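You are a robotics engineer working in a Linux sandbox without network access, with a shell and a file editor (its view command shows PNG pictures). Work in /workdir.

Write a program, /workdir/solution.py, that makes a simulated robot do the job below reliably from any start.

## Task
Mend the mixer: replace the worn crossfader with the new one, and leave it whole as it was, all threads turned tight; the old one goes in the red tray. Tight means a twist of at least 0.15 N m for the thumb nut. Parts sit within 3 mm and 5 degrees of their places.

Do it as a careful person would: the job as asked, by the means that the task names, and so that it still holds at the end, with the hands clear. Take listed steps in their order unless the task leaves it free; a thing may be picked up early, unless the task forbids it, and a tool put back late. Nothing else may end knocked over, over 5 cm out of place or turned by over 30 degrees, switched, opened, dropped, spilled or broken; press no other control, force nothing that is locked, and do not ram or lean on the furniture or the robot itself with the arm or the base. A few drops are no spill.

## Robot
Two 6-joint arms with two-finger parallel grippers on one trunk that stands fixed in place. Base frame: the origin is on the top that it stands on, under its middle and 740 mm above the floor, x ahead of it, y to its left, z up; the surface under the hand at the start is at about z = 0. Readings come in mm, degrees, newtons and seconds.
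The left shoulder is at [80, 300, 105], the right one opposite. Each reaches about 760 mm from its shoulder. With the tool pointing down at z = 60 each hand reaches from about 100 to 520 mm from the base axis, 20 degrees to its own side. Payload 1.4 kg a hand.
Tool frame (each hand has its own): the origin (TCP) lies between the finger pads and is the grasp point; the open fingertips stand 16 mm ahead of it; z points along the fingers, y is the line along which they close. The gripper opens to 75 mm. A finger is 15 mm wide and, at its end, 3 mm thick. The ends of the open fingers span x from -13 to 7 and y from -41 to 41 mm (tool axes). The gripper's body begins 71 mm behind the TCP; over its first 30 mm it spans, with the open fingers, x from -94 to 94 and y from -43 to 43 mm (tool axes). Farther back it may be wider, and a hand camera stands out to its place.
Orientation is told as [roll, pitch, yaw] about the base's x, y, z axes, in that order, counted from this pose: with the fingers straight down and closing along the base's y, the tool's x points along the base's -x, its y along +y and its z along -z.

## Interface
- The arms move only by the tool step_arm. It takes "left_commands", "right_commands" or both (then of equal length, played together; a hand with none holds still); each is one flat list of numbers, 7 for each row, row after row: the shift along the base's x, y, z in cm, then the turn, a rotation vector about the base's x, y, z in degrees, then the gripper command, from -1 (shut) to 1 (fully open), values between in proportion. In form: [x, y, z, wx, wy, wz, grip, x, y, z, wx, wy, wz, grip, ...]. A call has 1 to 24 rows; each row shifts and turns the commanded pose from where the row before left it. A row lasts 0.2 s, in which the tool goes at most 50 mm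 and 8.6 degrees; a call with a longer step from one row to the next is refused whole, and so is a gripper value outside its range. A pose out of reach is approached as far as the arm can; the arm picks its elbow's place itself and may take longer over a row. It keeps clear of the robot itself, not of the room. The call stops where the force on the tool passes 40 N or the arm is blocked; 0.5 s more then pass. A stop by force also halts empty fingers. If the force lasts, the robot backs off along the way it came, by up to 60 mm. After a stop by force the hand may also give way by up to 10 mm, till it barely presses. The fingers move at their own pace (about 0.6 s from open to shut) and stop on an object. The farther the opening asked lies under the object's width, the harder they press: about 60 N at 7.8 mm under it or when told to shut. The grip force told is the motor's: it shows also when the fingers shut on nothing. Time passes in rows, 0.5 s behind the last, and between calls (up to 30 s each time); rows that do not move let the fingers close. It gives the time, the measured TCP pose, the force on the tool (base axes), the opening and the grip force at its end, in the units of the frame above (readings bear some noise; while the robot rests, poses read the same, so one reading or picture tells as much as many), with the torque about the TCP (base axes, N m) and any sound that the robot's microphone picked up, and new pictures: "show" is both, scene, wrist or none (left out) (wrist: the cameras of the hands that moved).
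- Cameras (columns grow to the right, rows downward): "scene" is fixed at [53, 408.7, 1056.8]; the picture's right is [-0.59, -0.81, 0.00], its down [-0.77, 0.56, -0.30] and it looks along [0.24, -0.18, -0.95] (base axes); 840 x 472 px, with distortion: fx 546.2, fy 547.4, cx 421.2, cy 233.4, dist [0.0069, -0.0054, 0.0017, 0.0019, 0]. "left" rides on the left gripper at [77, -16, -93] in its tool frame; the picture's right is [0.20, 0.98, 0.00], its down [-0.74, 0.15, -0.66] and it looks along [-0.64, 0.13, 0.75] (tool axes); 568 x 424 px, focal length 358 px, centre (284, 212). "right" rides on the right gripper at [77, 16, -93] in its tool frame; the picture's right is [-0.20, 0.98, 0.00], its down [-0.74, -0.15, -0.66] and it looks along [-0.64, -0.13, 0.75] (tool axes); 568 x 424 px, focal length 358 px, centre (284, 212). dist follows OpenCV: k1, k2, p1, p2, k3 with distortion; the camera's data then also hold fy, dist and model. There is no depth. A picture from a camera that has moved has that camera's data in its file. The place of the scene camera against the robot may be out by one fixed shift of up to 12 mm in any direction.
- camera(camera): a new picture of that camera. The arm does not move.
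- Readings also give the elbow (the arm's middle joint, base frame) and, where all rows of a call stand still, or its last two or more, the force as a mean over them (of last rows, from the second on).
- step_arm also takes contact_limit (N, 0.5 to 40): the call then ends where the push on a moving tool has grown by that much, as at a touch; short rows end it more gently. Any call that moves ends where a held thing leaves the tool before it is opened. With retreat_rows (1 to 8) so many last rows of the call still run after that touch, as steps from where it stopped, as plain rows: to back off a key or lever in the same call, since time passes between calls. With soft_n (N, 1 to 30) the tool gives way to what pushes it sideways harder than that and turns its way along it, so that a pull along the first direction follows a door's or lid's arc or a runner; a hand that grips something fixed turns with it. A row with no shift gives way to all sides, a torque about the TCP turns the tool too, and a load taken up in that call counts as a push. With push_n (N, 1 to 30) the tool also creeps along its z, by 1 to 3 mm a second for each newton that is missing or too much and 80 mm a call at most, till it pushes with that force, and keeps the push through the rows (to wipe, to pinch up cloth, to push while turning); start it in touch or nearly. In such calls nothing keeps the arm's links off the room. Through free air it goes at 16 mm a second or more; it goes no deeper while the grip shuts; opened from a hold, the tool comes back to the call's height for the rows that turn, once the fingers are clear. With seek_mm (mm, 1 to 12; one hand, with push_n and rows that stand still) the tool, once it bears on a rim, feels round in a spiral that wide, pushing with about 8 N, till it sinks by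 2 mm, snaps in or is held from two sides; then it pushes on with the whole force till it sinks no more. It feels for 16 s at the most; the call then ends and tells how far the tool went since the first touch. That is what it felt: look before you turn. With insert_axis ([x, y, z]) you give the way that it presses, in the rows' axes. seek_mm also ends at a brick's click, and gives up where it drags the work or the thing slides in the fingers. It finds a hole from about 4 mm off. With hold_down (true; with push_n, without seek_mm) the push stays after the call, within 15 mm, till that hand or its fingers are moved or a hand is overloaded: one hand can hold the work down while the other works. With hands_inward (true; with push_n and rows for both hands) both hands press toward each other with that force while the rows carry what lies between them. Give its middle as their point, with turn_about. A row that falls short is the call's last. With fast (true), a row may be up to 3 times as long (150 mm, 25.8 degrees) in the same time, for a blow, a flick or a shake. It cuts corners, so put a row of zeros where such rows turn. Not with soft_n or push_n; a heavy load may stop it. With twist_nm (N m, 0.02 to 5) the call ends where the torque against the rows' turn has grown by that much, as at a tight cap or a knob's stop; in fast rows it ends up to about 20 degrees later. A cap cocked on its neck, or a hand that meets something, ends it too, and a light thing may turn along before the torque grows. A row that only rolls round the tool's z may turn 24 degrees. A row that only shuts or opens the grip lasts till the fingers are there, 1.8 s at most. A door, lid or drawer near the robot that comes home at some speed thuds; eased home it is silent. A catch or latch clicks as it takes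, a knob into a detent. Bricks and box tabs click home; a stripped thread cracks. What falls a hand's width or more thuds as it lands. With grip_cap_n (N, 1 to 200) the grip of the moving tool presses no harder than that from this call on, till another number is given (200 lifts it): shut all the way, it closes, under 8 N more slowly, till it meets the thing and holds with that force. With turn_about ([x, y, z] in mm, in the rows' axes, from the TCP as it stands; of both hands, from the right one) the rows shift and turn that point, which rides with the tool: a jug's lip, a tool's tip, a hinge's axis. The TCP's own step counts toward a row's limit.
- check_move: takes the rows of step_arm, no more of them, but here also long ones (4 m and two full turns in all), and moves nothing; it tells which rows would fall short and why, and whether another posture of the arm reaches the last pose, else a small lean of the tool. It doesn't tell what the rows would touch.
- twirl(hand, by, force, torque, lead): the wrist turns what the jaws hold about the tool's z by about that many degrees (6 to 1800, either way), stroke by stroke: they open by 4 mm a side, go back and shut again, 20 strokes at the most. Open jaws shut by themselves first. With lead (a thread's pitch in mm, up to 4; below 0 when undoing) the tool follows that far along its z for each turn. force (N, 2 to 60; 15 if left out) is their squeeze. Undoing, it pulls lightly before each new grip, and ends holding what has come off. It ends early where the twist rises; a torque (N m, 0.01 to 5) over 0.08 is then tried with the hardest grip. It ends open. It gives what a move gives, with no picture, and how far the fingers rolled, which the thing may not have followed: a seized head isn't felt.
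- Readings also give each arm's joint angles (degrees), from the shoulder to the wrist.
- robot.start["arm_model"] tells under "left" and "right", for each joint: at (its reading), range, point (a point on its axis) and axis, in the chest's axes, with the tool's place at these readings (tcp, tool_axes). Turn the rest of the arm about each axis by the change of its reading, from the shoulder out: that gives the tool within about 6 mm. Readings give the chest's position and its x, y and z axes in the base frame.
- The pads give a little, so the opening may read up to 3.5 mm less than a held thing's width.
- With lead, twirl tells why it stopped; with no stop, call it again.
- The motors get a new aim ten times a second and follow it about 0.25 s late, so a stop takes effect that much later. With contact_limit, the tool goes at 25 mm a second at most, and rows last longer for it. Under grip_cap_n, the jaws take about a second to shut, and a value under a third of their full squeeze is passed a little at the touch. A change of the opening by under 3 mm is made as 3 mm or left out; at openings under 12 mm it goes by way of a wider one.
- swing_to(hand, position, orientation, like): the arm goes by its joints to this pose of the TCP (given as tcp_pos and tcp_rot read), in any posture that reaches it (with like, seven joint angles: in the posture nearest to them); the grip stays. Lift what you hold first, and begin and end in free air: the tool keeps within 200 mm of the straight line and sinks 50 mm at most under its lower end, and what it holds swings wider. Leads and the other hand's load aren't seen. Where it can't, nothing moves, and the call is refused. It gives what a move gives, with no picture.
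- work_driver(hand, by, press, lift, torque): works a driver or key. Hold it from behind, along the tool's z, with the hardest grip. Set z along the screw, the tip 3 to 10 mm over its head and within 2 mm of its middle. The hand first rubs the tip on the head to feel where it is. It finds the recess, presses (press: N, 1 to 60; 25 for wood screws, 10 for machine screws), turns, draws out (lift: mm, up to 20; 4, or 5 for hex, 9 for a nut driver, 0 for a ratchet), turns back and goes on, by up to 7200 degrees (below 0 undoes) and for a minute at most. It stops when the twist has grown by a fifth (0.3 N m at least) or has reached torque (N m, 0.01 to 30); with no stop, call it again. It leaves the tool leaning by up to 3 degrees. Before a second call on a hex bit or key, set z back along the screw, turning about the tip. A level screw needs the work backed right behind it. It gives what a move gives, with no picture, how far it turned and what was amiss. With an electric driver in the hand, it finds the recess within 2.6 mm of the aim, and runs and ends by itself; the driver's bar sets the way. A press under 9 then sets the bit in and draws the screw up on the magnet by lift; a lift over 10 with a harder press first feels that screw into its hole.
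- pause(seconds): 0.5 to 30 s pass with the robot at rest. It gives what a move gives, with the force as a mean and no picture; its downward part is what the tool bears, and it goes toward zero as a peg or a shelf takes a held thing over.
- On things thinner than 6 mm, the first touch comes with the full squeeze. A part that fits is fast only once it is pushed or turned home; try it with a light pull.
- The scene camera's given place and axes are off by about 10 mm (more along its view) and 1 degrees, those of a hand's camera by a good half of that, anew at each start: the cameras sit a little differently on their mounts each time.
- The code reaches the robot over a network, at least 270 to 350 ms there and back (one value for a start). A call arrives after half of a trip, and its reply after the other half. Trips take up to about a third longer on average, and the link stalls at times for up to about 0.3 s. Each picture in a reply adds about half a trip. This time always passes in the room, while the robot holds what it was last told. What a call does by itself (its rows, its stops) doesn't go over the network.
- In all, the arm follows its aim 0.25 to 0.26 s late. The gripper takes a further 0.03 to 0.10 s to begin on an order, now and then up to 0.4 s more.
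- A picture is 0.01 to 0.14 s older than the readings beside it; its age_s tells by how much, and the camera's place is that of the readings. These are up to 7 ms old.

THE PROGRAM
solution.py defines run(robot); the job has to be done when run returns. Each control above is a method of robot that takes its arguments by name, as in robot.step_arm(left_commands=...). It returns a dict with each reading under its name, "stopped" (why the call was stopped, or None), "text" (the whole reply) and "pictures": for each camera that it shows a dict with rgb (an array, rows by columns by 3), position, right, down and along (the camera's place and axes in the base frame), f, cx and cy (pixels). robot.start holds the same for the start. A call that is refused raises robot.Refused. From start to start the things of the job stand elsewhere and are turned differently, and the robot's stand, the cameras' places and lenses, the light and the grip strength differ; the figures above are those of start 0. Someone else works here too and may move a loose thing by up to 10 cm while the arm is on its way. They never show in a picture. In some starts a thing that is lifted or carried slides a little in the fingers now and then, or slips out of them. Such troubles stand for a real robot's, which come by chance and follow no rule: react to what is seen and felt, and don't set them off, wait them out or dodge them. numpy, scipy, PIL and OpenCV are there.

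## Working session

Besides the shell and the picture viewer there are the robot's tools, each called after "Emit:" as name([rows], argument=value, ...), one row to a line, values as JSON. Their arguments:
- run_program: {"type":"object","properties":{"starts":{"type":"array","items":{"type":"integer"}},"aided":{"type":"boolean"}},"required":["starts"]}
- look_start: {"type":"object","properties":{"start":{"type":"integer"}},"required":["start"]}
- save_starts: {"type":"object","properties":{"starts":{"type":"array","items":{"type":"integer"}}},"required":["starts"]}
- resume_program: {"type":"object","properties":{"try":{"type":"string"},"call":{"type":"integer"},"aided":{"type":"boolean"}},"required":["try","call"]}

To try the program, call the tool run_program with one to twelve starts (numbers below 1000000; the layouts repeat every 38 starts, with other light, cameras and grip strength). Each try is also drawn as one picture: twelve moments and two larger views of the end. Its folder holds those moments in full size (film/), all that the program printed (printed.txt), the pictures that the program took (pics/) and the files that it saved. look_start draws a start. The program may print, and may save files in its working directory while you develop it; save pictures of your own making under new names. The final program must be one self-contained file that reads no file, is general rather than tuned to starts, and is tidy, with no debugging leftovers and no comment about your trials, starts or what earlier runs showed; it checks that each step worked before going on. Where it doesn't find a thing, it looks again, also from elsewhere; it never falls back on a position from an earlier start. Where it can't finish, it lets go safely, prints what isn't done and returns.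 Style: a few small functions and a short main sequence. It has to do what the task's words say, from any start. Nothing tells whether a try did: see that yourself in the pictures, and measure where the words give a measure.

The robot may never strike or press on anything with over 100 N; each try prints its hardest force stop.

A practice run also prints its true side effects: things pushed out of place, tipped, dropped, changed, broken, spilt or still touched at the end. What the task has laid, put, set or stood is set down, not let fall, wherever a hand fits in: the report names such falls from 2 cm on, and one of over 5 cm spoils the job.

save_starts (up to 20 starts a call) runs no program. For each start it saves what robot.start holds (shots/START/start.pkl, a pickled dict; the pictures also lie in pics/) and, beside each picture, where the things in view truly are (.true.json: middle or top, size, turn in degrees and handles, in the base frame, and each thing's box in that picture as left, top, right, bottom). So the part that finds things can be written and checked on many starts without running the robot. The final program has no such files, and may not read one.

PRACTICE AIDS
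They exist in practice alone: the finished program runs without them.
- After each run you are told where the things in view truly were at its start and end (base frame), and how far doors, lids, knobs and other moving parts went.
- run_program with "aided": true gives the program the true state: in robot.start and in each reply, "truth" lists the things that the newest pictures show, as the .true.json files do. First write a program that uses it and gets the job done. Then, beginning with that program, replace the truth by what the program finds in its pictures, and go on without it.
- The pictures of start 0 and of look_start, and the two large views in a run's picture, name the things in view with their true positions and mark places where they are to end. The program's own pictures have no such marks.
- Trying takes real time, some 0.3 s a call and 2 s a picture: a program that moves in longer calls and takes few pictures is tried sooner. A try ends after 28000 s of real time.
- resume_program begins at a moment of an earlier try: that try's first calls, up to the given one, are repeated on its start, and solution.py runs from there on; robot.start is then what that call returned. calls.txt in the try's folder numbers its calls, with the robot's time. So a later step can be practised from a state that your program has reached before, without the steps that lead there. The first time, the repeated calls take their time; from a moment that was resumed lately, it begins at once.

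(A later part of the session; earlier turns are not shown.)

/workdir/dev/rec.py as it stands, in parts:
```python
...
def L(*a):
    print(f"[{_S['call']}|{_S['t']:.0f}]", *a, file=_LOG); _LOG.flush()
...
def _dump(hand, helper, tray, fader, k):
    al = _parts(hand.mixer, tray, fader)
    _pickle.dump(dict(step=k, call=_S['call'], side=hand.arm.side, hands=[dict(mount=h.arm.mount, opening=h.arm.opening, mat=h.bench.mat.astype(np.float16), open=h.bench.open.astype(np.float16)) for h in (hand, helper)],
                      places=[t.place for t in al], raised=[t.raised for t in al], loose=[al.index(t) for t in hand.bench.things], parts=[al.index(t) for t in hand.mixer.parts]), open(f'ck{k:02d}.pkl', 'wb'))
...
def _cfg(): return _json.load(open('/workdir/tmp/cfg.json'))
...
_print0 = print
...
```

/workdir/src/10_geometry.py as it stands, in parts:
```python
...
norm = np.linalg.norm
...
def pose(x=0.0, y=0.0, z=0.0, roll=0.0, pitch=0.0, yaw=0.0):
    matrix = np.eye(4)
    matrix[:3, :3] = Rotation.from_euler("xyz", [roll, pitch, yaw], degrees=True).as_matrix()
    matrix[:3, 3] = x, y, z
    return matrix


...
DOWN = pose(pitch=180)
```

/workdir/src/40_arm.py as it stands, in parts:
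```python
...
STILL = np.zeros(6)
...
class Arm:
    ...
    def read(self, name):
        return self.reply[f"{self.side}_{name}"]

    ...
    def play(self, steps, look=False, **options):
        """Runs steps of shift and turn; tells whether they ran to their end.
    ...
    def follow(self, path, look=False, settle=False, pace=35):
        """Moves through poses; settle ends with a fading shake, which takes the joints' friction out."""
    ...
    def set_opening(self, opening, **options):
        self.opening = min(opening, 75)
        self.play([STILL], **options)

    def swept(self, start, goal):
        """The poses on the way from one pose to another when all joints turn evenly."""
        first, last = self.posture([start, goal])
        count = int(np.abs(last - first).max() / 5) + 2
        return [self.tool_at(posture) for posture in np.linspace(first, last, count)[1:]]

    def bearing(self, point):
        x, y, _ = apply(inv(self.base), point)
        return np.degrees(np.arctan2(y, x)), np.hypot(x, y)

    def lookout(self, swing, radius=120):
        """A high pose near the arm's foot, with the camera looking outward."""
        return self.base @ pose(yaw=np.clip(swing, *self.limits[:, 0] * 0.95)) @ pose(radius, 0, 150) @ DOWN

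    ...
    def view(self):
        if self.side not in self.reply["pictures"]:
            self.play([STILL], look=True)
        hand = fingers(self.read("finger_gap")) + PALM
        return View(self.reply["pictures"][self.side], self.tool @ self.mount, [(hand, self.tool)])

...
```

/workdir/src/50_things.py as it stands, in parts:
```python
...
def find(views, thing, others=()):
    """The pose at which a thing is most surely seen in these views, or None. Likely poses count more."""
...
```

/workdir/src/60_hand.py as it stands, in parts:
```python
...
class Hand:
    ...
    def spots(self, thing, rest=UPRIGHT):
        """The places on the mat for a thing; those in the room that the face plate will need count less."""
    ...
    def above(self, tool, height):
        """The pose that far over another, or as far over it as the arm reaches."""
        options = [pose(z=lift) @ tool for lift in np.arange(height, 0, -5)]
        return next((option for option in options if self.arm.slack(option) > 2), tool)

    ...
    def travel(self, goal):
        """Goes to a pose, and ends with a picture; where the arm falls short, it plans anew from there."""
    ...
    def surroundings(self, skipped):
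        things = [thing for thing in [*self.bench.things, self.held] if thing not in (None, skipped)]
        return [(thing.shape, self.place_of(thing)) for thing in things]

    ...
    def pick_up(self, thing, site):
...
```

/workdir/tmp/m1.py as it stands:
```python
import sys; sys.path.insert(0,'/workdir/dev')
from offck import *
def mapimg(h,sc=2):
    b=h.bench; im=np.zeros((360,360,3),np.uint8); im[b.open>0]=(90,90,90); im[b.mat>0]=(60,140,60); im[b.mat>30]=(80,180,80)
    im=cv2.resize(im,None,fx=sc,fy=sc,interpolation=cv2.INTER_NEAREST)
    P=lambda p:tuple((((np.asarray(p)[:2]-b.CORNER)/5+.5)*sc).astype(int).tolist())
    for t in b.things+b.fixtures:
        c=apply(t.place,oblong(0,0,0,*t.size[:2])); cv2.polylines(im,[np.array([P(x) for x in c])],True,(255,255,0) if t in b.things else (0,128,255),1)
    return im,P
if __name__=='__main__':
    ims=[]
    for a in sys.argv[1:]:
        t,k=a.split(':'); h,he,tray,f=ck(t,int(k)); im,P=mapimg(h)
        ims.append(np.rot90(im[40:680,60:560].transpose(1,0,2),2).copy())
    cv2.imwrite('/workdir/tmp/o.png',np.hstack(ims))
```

View /workdir/tmp/o.png

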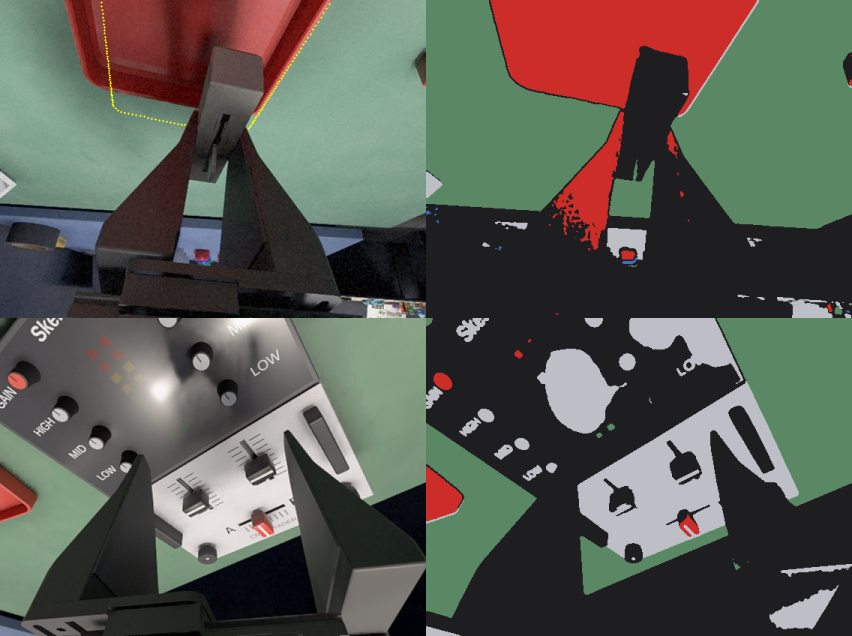

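```bash
cd /workdir
cat > dev/drop.py <<'E'

def attempt(hands, step, *a):
    h = hands[0]; arm = h.arm; m = h.mixer
    for part, tilt, (x, y) in zip(m.nuts + m.caps, _cfg()['tilts'], _cfg()['spots']):
        if tilt is None: continue
        h.pick_up(part, h.spots(part))
        sw, r = arm.bearing((x, y, 0)); h.travel(arm.lookout(sw, 220))
        goal = arm.base @ pose(yaw=sw) @ pose(r, 0, 125 if tilt < 100 else 190, pitch=-tilt) @ DOWN
        mid = arm.base @ pose(yaw=sw) @ pose(r, 0, 190, pitch=-tilt / 2) @ DOWN
        arm.follow(arm.swept(arm.tool, mid) + arm.swept(mid, goal))
        arm.set_opening(60); arm.play([STILL] * 3)
        part.place = pose(x, y); h.bench.things.append(part); h.held = None
        arm.follow(arm.swept(arm.tool, mid) + arm.swept(mid, arm.lookout(sw, max(r - 60, 120))), look=True, settle=True)
        seen = [t for t in _S['now'] if ('nut' in t['name'] or 'cap' in t['name']) and all(norm(np.array(t['centre'][:2]) - o.place[:2, 3]) > 30 for o in h.bench.things if o is not part)]
        _print0(part.name, tilt, [(t['name'], t['centre'], t['yaw']) for t in seen])
        if seen:
            part.place = pose(*seen[0]['centre'][:2]); sw, r = arm.bearing(part.place[:3, 3]); arm.opening = 42
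            for z in (82, 45):
                arm.follow(arm.swept(arm.tool, arm.base @ pose(yaw=sw) @ pose(r, 0, z) @ DOWN), look=True, settle=True)
                find([arm.view()], part, h.surroundings(part))
            arm.follow([h.above(arm.tool, 70)])
    _dump(*_S['state'], 10); L('STEP', 10, 'dropped', '', _json.dumps(dict(side=arm.side, tcp=list(arm.read('tcp_pos')))))
    raise KeyError
E
python3 tmp/m1.py 033_start5:6 033_start16:6; grep -h "STEP 6" runs/033_start5/log.txt runs/033_start16/log.txt | cut -c1-40
```

```text
[273|918] STEP 6 lift_off face plate {"s
[255|836] STEP 6 lift_off face plate {"s
```

View /workdir/tmp/o.png

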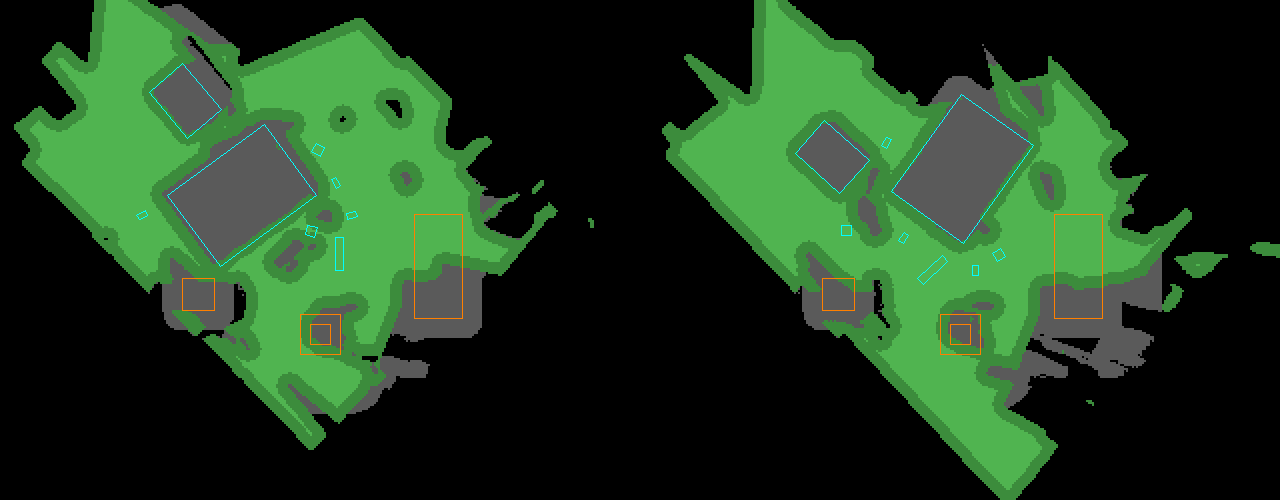

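```bash
cd /workdir; ls; wc -l src/*.py; cat build.sh
```

```text
build.sh
dev
log.txt
pics
runs
shots
solution.py
src
start0
tmp
   74 src/10_geometry.py
  131 src/20_shapes.py
  240 src/30_vision.py
  166 src/40_arm.py
  202 src/50_things.py
   67 src/55_bench.py
  361 src/60_hand.py
  221 src/70_job.py
  104 src/80_main.py
 1566 total
cd /workdir; cat src/*.py > solution.py; for t in "$@"; do cat dev/$t.py >> solution.py; done
```

```bash
cd /workdir; cat src/10_geometry.py src/20_shapes.py
```

```text
"""Replace the crossfader of a scratch mixer with one arm, guided by its hand camera.

Lengths are in mm and angles in degrees. Poses are 4 x 4 matrices in the frame of the arm's
readings. These are only good locally, so every part is measured again right where it is handled.
"""
from collections import Counter, namedtuple
from copy import copy
from dataclasses import dataclass, replace
from functools import cached_property, reduce

import cv2
import numpy as np
from scipy.linalg import expm, logm
from scipy.spatial.transform import Rotation

inv = np.linalg.inv
norm = np.linalg.norm


class Trouble(Exception):
    """A step did not work out."""


# ---------------------------------------------------------------- poses

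def pose(x=0.0, y=0.0, z=0.0, roll=0.0, pitch=0.0, yaw=0.0):
    matrix = np.eye(4)
    matrix[:3, :3] = Rotation.from_euler("xyz", [roll, pitch, yaw], degrees=True).as_matrix()
    matrix[:3, 3] = x, y, z
    return matrix


def to_pose(twist):
    """The pose for a shift and a rotation vector."""
    matrix = np.eye(4)
    matrix[:3, :3] = cv2.Rodrigues(np.radians(twist[3:]))[0]
    matrix[:3, 3] = twist[:3]
    return matrix


def to_twist(matrix):
    return np.r_[matrix[:3, 3], Rotation.from_matrix(matrix[:3, :3]).as_rotvec(degrees=True)]


def step_between(a, b):
    """Shift and turn, in the base's axes, that lead from one pose to another."""
    return np.r_[b[:3, 3] - a[:3, 3], to_twist(b @ inv(a))[3:]]


def stepped(a, step):
    b = to_pose(np.r_[0, 0, 0, step[3:]]) @ a
    b[:3, 3] = a[:3, 3] + step[:3]
    return b


def steps_along(path):
    return [step_between(a, b) for a, b in zip(path, path[1:])]


def apply(matrix, points):
    """Points moved by a pose, or by each of a stack of poses."""
    shift = matrix[..., None, :3, 3] if matrix.ndim > 2 else matrix[:3, 3]
    return np.asarray(points, float) @ np.swapaxes(matrix[..., :3, :3], -1, -2) + shift


def heading(matrix):
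    return np.degrees(np.arctan2(matrix[1, 0], matrix[0, 0]))


def angle_between(a, b):
    return np.degrees(np.arccos(np.clip(a @ b, -1, 1)))


DOWN = pose(pitch=180)


# ---------------------------------------------------------------- what the things look like

MAT, BOARD, RED, BLUE, BEIGE = (90, 135, 100), (45, 100, 55), (205, 45, 40), (60, 110, 205), (195, 185, 170)
BLACK, FINGER, PANEL, CASE, SLOT = (30, 30, 32), (40, 40, 40), (48, 48, 55), (50, 55, 60), (65, 63, 60)
GREY, DECK, SILVER, WHITE = (111, 95, 119), (140, 140, 150), (190, 190, 198), (225, 225, 225)


class Shape:
    """Flat coloured faces, and thin dark lines printed on them."""

    def __init__(self, faces=(), lines=()):
        self.faces, self.lines = list(faces), list(lines)

    def __add__(self, other):
        return Shape(self.faces + other.faces, self.lines + other.lines)

    def at(self, place):
        faces = [(apply(place, corners), place[:3, :3] @ normal, colour) for corners, normal, colour in self.faces]
        return Shape(faces, [apply(place, line) for line in self.lines])

    def shaded(self, place, light=0.6):
        """The shape as it looks in light from above."""
        return Shape([(corners, normal, colour if place[2, :3] @ normal > 0.6 else tuple(light * np.array(colour)))
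                      for corners, normal, colour in self.faces], self.lines)

    def outline(self, eye):
        """The edges that part two colours as seen from this point, and which of them are lines."""
        edges = Counter()
        for corners, normal, colour in self.faces:
            if normal @ (eye - corners[0]) > 0:
                keys = list(map(tuple, corners.round(4).tolist()))
                edges.update((min(a, b), max(a, b), colour) for a, b in zip(keys, keys[1:] + keys[:1]))
        ends = list(dict.fromkeys(key[:2] for key, count in edges.items() if count == 1))
        return np.array(ends + self.lines), np.arange(len(ends) + len(self.lines)) >= len(ends)


def face(corners, colour):
    """A face whose corners run anticlockwise as seen from outside."""
    corners = np.array(corners, float)
    normal = np.cross(corners, np.roll(corners, -1, 0)).sum(0)
    return Shape([(corners, normal / norm(normal), colour)])


def oblong(x, y, z, length, width):
    return np.array([(x + i * length / 2, y + j * width / 2, z) for i, j in ((-1, -1), (1, -1), (1, 1), (-1, 1))])


def circle(x, y, z, diameter, corners=20):
    angles = np.arange(corners) * 2 * np.pi / corners
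    return np.c_[np.cos(angles), np.sin(angles), 0 * angles] * diameter / 2 + (x, y, z)


def walls(rings, colour):
    return total(face([low[k - 1], low[k], high[k], high[k - 1]], colour)
                 for low, high in zip(rings, rings[1:]) for k in range(len(low)))


def solid(rings, colour, top=None):
    """A body lofted through rings of corners, from the lowest up."""
    return walls(rings, colour) + face(rings[0][::-1], colour) + face(rings[-1], top or colour)


def block(x, y, low, high, length, width, colour, top=None):
    return solid([oblong(x, y, z, length, width) for z in (low, high)], colour, top)


def peg(x, y, low, high, diameter, colour, top=None, corners=20):
    return solid([circle(x, y, z, diameter, corners) for z in (low, high)], colour, top)


def total(shapes):
    return sum(shapes, Shape())


def fingers(gap):
    """The fingers and the front of the gripper's body, in the tool's frame."""
    sections = ((-66, -78.4, 3.9, 25.2), (-52.4, -66.5, 3.2, 25.2), (-10.4, -29.7, 1.1, 7.5), (16, -6.5, -0.2, 2.75))
    shape = Shape()
    for side in (1, -1):
        rings = [np.array([(back, inner, z), (6.8, inner, z), (6.8, outer, z), (back, outer, z)])
                 for z, back, inner, outer in sections]
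        shape += solid([((ring + (0, gap / 2, 0)) * (1, side, 1))[::side] for ring in rings], FINGER)
    return shape


def case_shape():
    """The bare mixer: x runs across it, y to its rear."""
    rim, well, floor = oblong(0, -75, 58, 220, 150), oblong(0, -107, 58, 124, 72), oblong(0, -107, 33.3, 124, 72)
    shape = walls([oblong(0, -75, 5, 220, 150), rim], CASE) + walls([rim, well], DECK) + walls([well, floor], CASE)
    shape += face(floor, BOARD) + block(0, 75, 5, 59.7, 220.4, 150, CASE, PANEL)
    for side in (-1, 1):
        shape += face(oblong(side * 36, -38, 58.05, 3, 52), SLOT) + block(side * 44.25, -107, 34.5, 47, 3, 27.6, WHITE)
        shape += total(block(side * 38.05, y, 34.5, 47, 9.4, 3, WHITE) for y in (-119.3, -94.7))
        for k, colour in enumerate([SILVER] * 3 + [RED]):
            knob = [circle(side * 52.1, 35.5 + 31 * k, z, diameter, 12) for z, diameter in ((61, 15), (75.4, 10.8))]
            shape += solid(knob, PANEL, colour)
        for k, colour in enumerate([(30, 90, 40)] * 5 + [(110, 90, 20)] * 2 + [(110, 25, 25)] * 2):
            shape += face(oblong(side * 6.5, 30 + 10 * k, 59.8, 6.6, 5.9), colour)
    return shape


def plate_shape():
    shape = block(0, 0, 0, 3, 218, 147, SILVER) + face(oblong(0, -32, 3.05, 58, 5), SLOT)
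    marks = np.arange(-4, 5) * 6.25
    shape += Shape(lines=[np.array([(x, -38, 3.05), (x, -48.5, 3.05)]) for x in marks])
    for side in (-1, 1):
        shape += block(side * 94.3, 27.6, 3, 19.9, 10.8, 63.7, BLACK)
        shape += face(oblong(side * 36, 36.8, 3.05, 5.1, 56), SLOT) + face(oblong(side * 85, -47, 3.05, 8, 8), SLOT)
        shape += Shape(lines=[np.array([(side * 36 + k * x, 36.85 + y, 3.05) for x in (5.5, 16.5)])
                              for y in marks for k in (-1, 1)])
    return shape


def nut_shape():
    return peg(0, 0, 0.35, 4.7, 14, BLACK, corners=16) + peg(0, 0, 4.7, 15.65, 23, BLACK, corners=24)


def fader_shape(colour):
    body = block(0, 0, 0, 2, 80, 19, MAT) + block(0, 0, 2, 21.7, 83.6, 19.6, colour)
    return body + face(oblong(0, 0, 21.75, 54, 3), SLOT) + block(0, 0, 21.7, 38, 7.8, 2, SILVER)


def tray_shape():
    rim = circle(0, 0, 25, 20, 12) @ pose(yaw=-15)[:3, :3]
    rim[:, :2] += np.sign(rim[:, :2]) * (65, 45)
    return solid([rim * (0.93, 0.9, 0), rim], RED)


PALM = block(-30, 0, -100, -66, 96, 110, FINGER)
```

```bash
cd /workdir; cat src/30_vision.py
```

```text
# ---------------------------------------------------------------- fitting shapes to pictures

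TINTS = (RED, BLUE, MAT, SILVER, BLACK)


class View:
    """A picture with the pose of its camera and the parts of the robot that show in it."""
    blur = 0.7

    def __init__(self, picture, camera=None, hand=()):
        self.rgb, self.hand = picture["rgb"].astype(np.float32), list(hand)
        self.lens = np.array([picture["f"], picture.get("fy", picture["f"])])
        self.centre = np.array([picture["cx"], picture["cy"]]) - 0.5
        self.matrix = np.r_[np.c_[np.diag(self.lens), self.centre], [(0, 0, 1)]]
        if picture.get("dist") is not None:
            self.rgb = cv2.undistort(self.rgb, self.matrix, np.asarray(picture["dist"], float))
        self.size = np.array(self.rgb.shape[1::-1])
        self.smooth = cv2.GaussianBlur(self.rgb, (0, 0), self.blur)
        self.camera = camera_pose(picture) if camera is None else camera

    def tone(self, rgb):
        """Colours as this view shows them."""
        return rgb

    def project(self, points):
        """Pixels of points that are given in the camera's frame."""
        return points[..., :2] / np.maximum(points[..., 2:], 1) * self.lens + self.centre

    def pixels(self, points):
        return self.project(apply(inv(self.camera), points))

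    def inside(self, pixels, margin=0):
        return ((pixels >= margin) & (pixels <= self.size - 1 - margin)).all(-1)

    def overhead(self, image, corner, cell, count):
        """An image of this view, laid onto a square grid that starts at a pose."""
        plane = (inv(self.camera) @ corner)[:3, [0, 1, 3]] * (cell, cell, 1)
        return cv2.warpPerspective(image, self.matrix @ plane, (count, count), flags=cv2.WARP_INVERSE_MAP)

    @cached_property
    def hues(self):
        """This view without its brightness, and so without shadows."""
        view = copy(self)
        view.tone, view.blur = lambda rgb: 1000 * (rgb + 4) / (rgb + 4).sum(-1, keepdims=True), 1.8
        view.rgb = view.smooth = cv2.GaussianBlur(view.tone(self.rgb), (0, 0), view.blur)
        return view

    @cached_property
    def tints(self):
        """For each of the tints, where the picture may show it. The mat sets the white balance."""
        soft = cv2.GaussianBlur(self.rgb, (0, 0), 1.2) + 4
        r, g, b = np.moveaxis(soft, -1, 0)
        green = (g > 1.15 * r) & (g > 1.08 * b) & (g > 50)
        masks = tints_of(soft * MAT / np.median(soft[green], 0) if green.mean() > 0.03 else soft)
        masks[TINTS.index(BLUE)] |= (b > 200) & (b > r + 25) & (b > g + 5)
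        return masks

    def votes(self, tint, others):
        """1 where the picture has this tint, -1 where it has not, 0 where a known thing is in the way."""
        hidden = cv2.dilate((render(self, self.hand + others)[2] >= 0).astype(np.uint8), np.ones((5, 5)))
        return np.where(self.tints[TINTS.index(tint)], 1, -1).astype(np.float32) * (1 - hidden)


def tints_of(rgb):
    r, g, b = np.moveaxis(rgb, -1, 0)
    red, blue = r > 1.5 * np.maximum(g, b), (b > 1.3 * g) & (b > 1.7 * r) & (b > 42)
    green = (g > 1.25 * r) & (g > 1.13 * b) & (g < 2.4 * r) & (g > 35)
    grey = ~(red | blue | green)
    return np.array([red, blue, green, grey & (g > 95), grey & (g < 120)])


def camera_pose(picture):
    matrix = np.eye(4)
    axes = np.column_stack([picture["right"], picture["down"], picture["along"]])
    matrix[:3, :3] = Rotation.from_matrix(axes).as_matrix()
    matrix[:3, 3] = picture["position"]
    return matrix


def sample(image, pixels):
    grid = pixels.reshape(len(pixels), -1, 2).astype(np.float32)
    values = cv2.remap(image, grid, None, cv2.INTER_LINEAR, borderMode=cv2.BORDER_REPLICATE)
    return values.reshape(pixels.shape[:-1] + image.shape[2:])


def clip_near(corners, near=15):
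    """The part of a polygon that lies in front of the camera."""
    if corners[:, 2].min() >= near:
        return corners
    kept = []
    for a, b in zip(corners, np.roll(corners, -1, 0)):
        if a[2] >= near:
            kept.append(a)
        if (a[2] >= near) != (b[2] >= near):
            kept.append(a + (b - a) * (near - a[2]) / (b[2] - a[2]))
    return np.array(kept)


def render(view, things):
    """Flat colours, inverse depth and the index of the thing seen, for (shape, pose) pairs."""
    width, height = view.size
    colours = np.full((height, width, 3), MAT, np.float32)
    nearness = np.zeros((height, width), np.float32)
    owner = np.full((height, width), -1, np.int8)
    us, vs = ((np.arange(n, dtype=np.float32) - c) / f for n, c, f in zip(view.size, view.centre, view.lens))
    for index, (shape, place) in enumerate(things):
        local = inv(view.camera) @ place
        for corners, normal, colour in shape.faces:
            corners, normal = apply(local, corners), local[:3, :3] @ normal
            distance = normal @ corners[0]
            if distance > -0.1 or corners[:, 2].max() < 16:
                continue
            outline = view.project(clip_near(corners))
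            u0, v0 = np.clip(outline.min(0), 0, view.size).astype(int)
            u1, v1 = np.clip(outline.max(0) + 2, 0, view.size).astype(int)
            if u0 >= u1 or v0 >= v1:
                continue
            mask = np.zeros((v1 - v0, u1 - u0), np.uint8)
            cv2.fillPoly(mask, [((outline - (u0, v0)) * 16).round().astype(np.int32)], 1, shift=4)
            a, b, c = normal / distance
            near = np.minimum(a * us[u0:u1] + b * vs[v0:v1, None] + c, 1 / max(corners[:, 2].min(), 15))
            box = np.s_[v0:v1, u0:u1]
            won = (mask > 0) & (near > nearness[box])
            colours[box][won], nearness[box][won], owner[box][won] = colour, near[won], index
    return colours, nearness, owner


class Edges:
    """Points on those edges of a shape that should show in a view, with the contrast across them."""

    def __init__(self, view, shape, place, others, faint):
        local, shape = inv(view.camera) @ place, shape.shaded(place)
        self.ends, thin = shape.outline(inv(local)[:3, 3])
        spans = norm(np.diff(view.project(apply(local, self.ends)), axis=1)[:, 0], axis=1)
        counts = np.clip((spans / 5).round(), 1, 70).astype(int)
        which = np.repeat(np.arange(len(counts)), counts)
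        share = np.concatenate([(np.arange(n) + 0.5) / n for n in counts])[:, None]
        self.ends, self.thin, self.share = self.ends[which], thin[which], share
        self.points = self.ends[:, 0] * (1 - share) + self.ends[:, 1] * share
        self.contrast = np.zeros_like(self.points)
        seen, pixels, normals = self.projected(view, local)
        colours, nearness, owner = render(view, [(shape, place), *others])
        sides = pixels[:, None] + normals[:, None] * np.array([-2.2, 0, 2.2])[:, None]
        u, v = np.clip(sides.round(), 0, view.size - 1).astype(int).T
        depth = 1 / np.maximum(nearness[v, u], 1e-5)
        before, on, after = view.tone(colours[v, u])
        self.contrast = np.where(self.thin[:, None], on, after - before)
        covered = (owner[v, u] > 0) & (depth < seen[:, 2] - 2)
        strong = norm(self.contrast, axis=1) > np.where(self.thin, 150, faint)
        keep = (seen[:, 2] > 20) & view.inside(pixels, 3) & (depth[1] > seen[:, 2] * 0.98 - 1)
        keep &= ~covered.any(0) & (owner[v, u] == 0).any(0) & strong
        for name in ("ends", "thin", "share", "points", "contrast"):
            setattr(self, name, getattr(self, name)[keep])
        self.contrast /= norm(self.contrast, axis=1, keepdims=True)

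    def projected(self, view, local):
        """The points in the camera's frame, their pixels and the edges' normals in the picture."""
        seen = apply(local, self.points)
        pixels = view.project(seen)
        along = view.project(seen + 0.01 * (self.ends[:, 1] - self.ends[:, 0]) @ local[:3, :3].T) - pixels
        along /= norm(along, axis=1, keepdims=True) + 1e-12
        return seen, pixels, along[:, ::-1] * (-1, 1)

    def match(self, view, pixels, normals, reach):
        """How far across each edge the picture shows it, and how clearly (0 to 1)."""
        offsets = np.arange(-reach - 2, reach + 2.1, 0.5)
        across = pixels[:, None] + normals[:, None] * offsets[:, None]
        along = normals[:, None, ::-1] * (1.5, -1.5)
        colour = sum(sample(view.smooth, across + k * along) for k in (-1, 0, 1)) / 3
        profile = np.einsum("nkc,nc->nk", colour, self.contrast)
        rise = profile[:, 6:-2] - profile[:, 2:-6]
        dip = (profile[:, 8:] + profile[:, :-8] - 2 * profile[:, 4:-4]) * 0.7
        response = np.where(self.thin[:, None], dip, rise)
        offsets = offsets[4:-4]
        middle = response[:, 1:-1]
        peaks = (middle >= response[:, :-2]) & (middle > response[:, 2:]) & (middle > 0)
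        best = (peaks * np.abs(middle) * np.exp(-0.5 * (offsets[1:-1] / reach) ** 2)).argmax(1)
        rows = np.arange(len(best))
        left, top, right = (response[rows, best + k] for k in (0, 1, 2))
        found = offsets[best + 1] + np.clip(0.25 * (right - left) / (2 * top - left - right + 1e-6), -0.5, 0.5)
        return found, peaks[rows, best] * top ** 2 / (top ** 2 + 12 ** 2)

    def best_shifts(self, view, local, reach, count):
        """The shifts in the picture at which the edges fit best, with their scores."""
        _, pixels, normals = self.projected(view, local)
        chosen = np.arange(0, len(pixels), len(pixels) // 250 + 1)
        steps = np.arange(-reach, reach + 1, 2.0)
        shifts = np.stack(np.meshgrid(steps, steps), -1).reshape(-1, 2)
        spots, across = pixels[chosen, None] + shifts, normals[chosen, None] * 2.5
        soft = cv2.GaussianBlur(view.rgb, (0, 0), 1.6)
        rise = np.einsum("nkc,nc->nk", sample(soft, spots + across) - sample(soft, spots - across), self.contrast[chosen])
        score = (rise / (np.abs(rise) + 25) * view.inside(spots)).mean(0).reshape(len(steps), -1)
        peaks = np.flatnonzero(score >= cv2.dilate(score, np.ones((5, 5))))
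        return [(score.flat[k], shifts[k]) for k in peaks[np.argsort(-score.flat[peaks])[:count]]]


def refine(view, edges, place, guess, spread, reaches):
    """Least squares on the edges, held toward a guess; gives the pose and the share that fits."""
    for reach in reaches:
        local = inv(view.camera) @ place
        seen, pixels, normals = edges.projected(view, local)
        offsets, clarity = edges.match(view, pixels, normals, reach)
        clarity = clarity * view.inside(pixels, 2)
        pull = normals * view.lens / seen[:, 2:]
        pull = np.c_[pull, -(pull * seen[:, :2]).sum(1) / seen[:, 2]] @ local[:3, :3]
        jacobian = np.c_[pull, np.radians(np.cross(edges.points, pull))]
        drift, step = to_twist(inv(guess) @ place), np.zeros(6)
        prior = 1 / np.square(spread)
        for scale in (reach / 2, reach / 3, reach / 4, reach / 4):
            weight = 0.5 * clarity / (1 + ((offsets - jacobian @ step) / scale) ** 2) ** 2
            weighted = jacobian.T * weight
            step = np.linalg.solve(weighted @ jacobian + np.diag(prior), weighted @ offsets - prior * drift)
        place = place @ to_pose(step)
    return place, np.mean(clarity * np.exp(-0.5 * ((offsets - jacobian @ step) / (0.5 + 0.57 * view.blur)) ** 2))


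def fit(view, shape, guess, spread, others=(), search=0, faint=30):
    """The pose of a shape near a guess, and how well it fits (0 to 1).

    spread tells the guess's doubt along and about the shape's axes; search, in pixels, lets the
    shape be sought that far from where the guess shows it; edges of less contrast than faint are left out.
    Printed lines only count at the end, because one scale mark looks like the next.
    """
    edges = Edges(view, Shape(shape.faces), guess, others, faint)
    if len(edges.points) < 8:
        return guess, 0.0
    local = inv(view.camera) @ guess
    middle = apply(local, edges.points).mean(0)
    shifts = [shift for _, shift in edges.best_shifts(view, local, search, 3)] if search else []
    trials = []
    for shift in [np.zeros(2), *shifts]:
        moved = pose(*(view.camera[:3, :3] @ np.r_[shift * middle[2] / view.lens, 0])) @ guess
        trials.append(refine(view, edges, moved, guess, spread, (8, 8, 6, 6, 4, 4, 3) if search else (5, 4, 3)))
    place = max(trials, key=lambda trial: trial[1])[0]
    edges = Edges(view, shape, place, others, faint)
    if len(edges.points) < 8:
        return guess, 0.0
    return refine(view, edges, place, guess, spread, (4, 3, 2.5, 2.5))
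```

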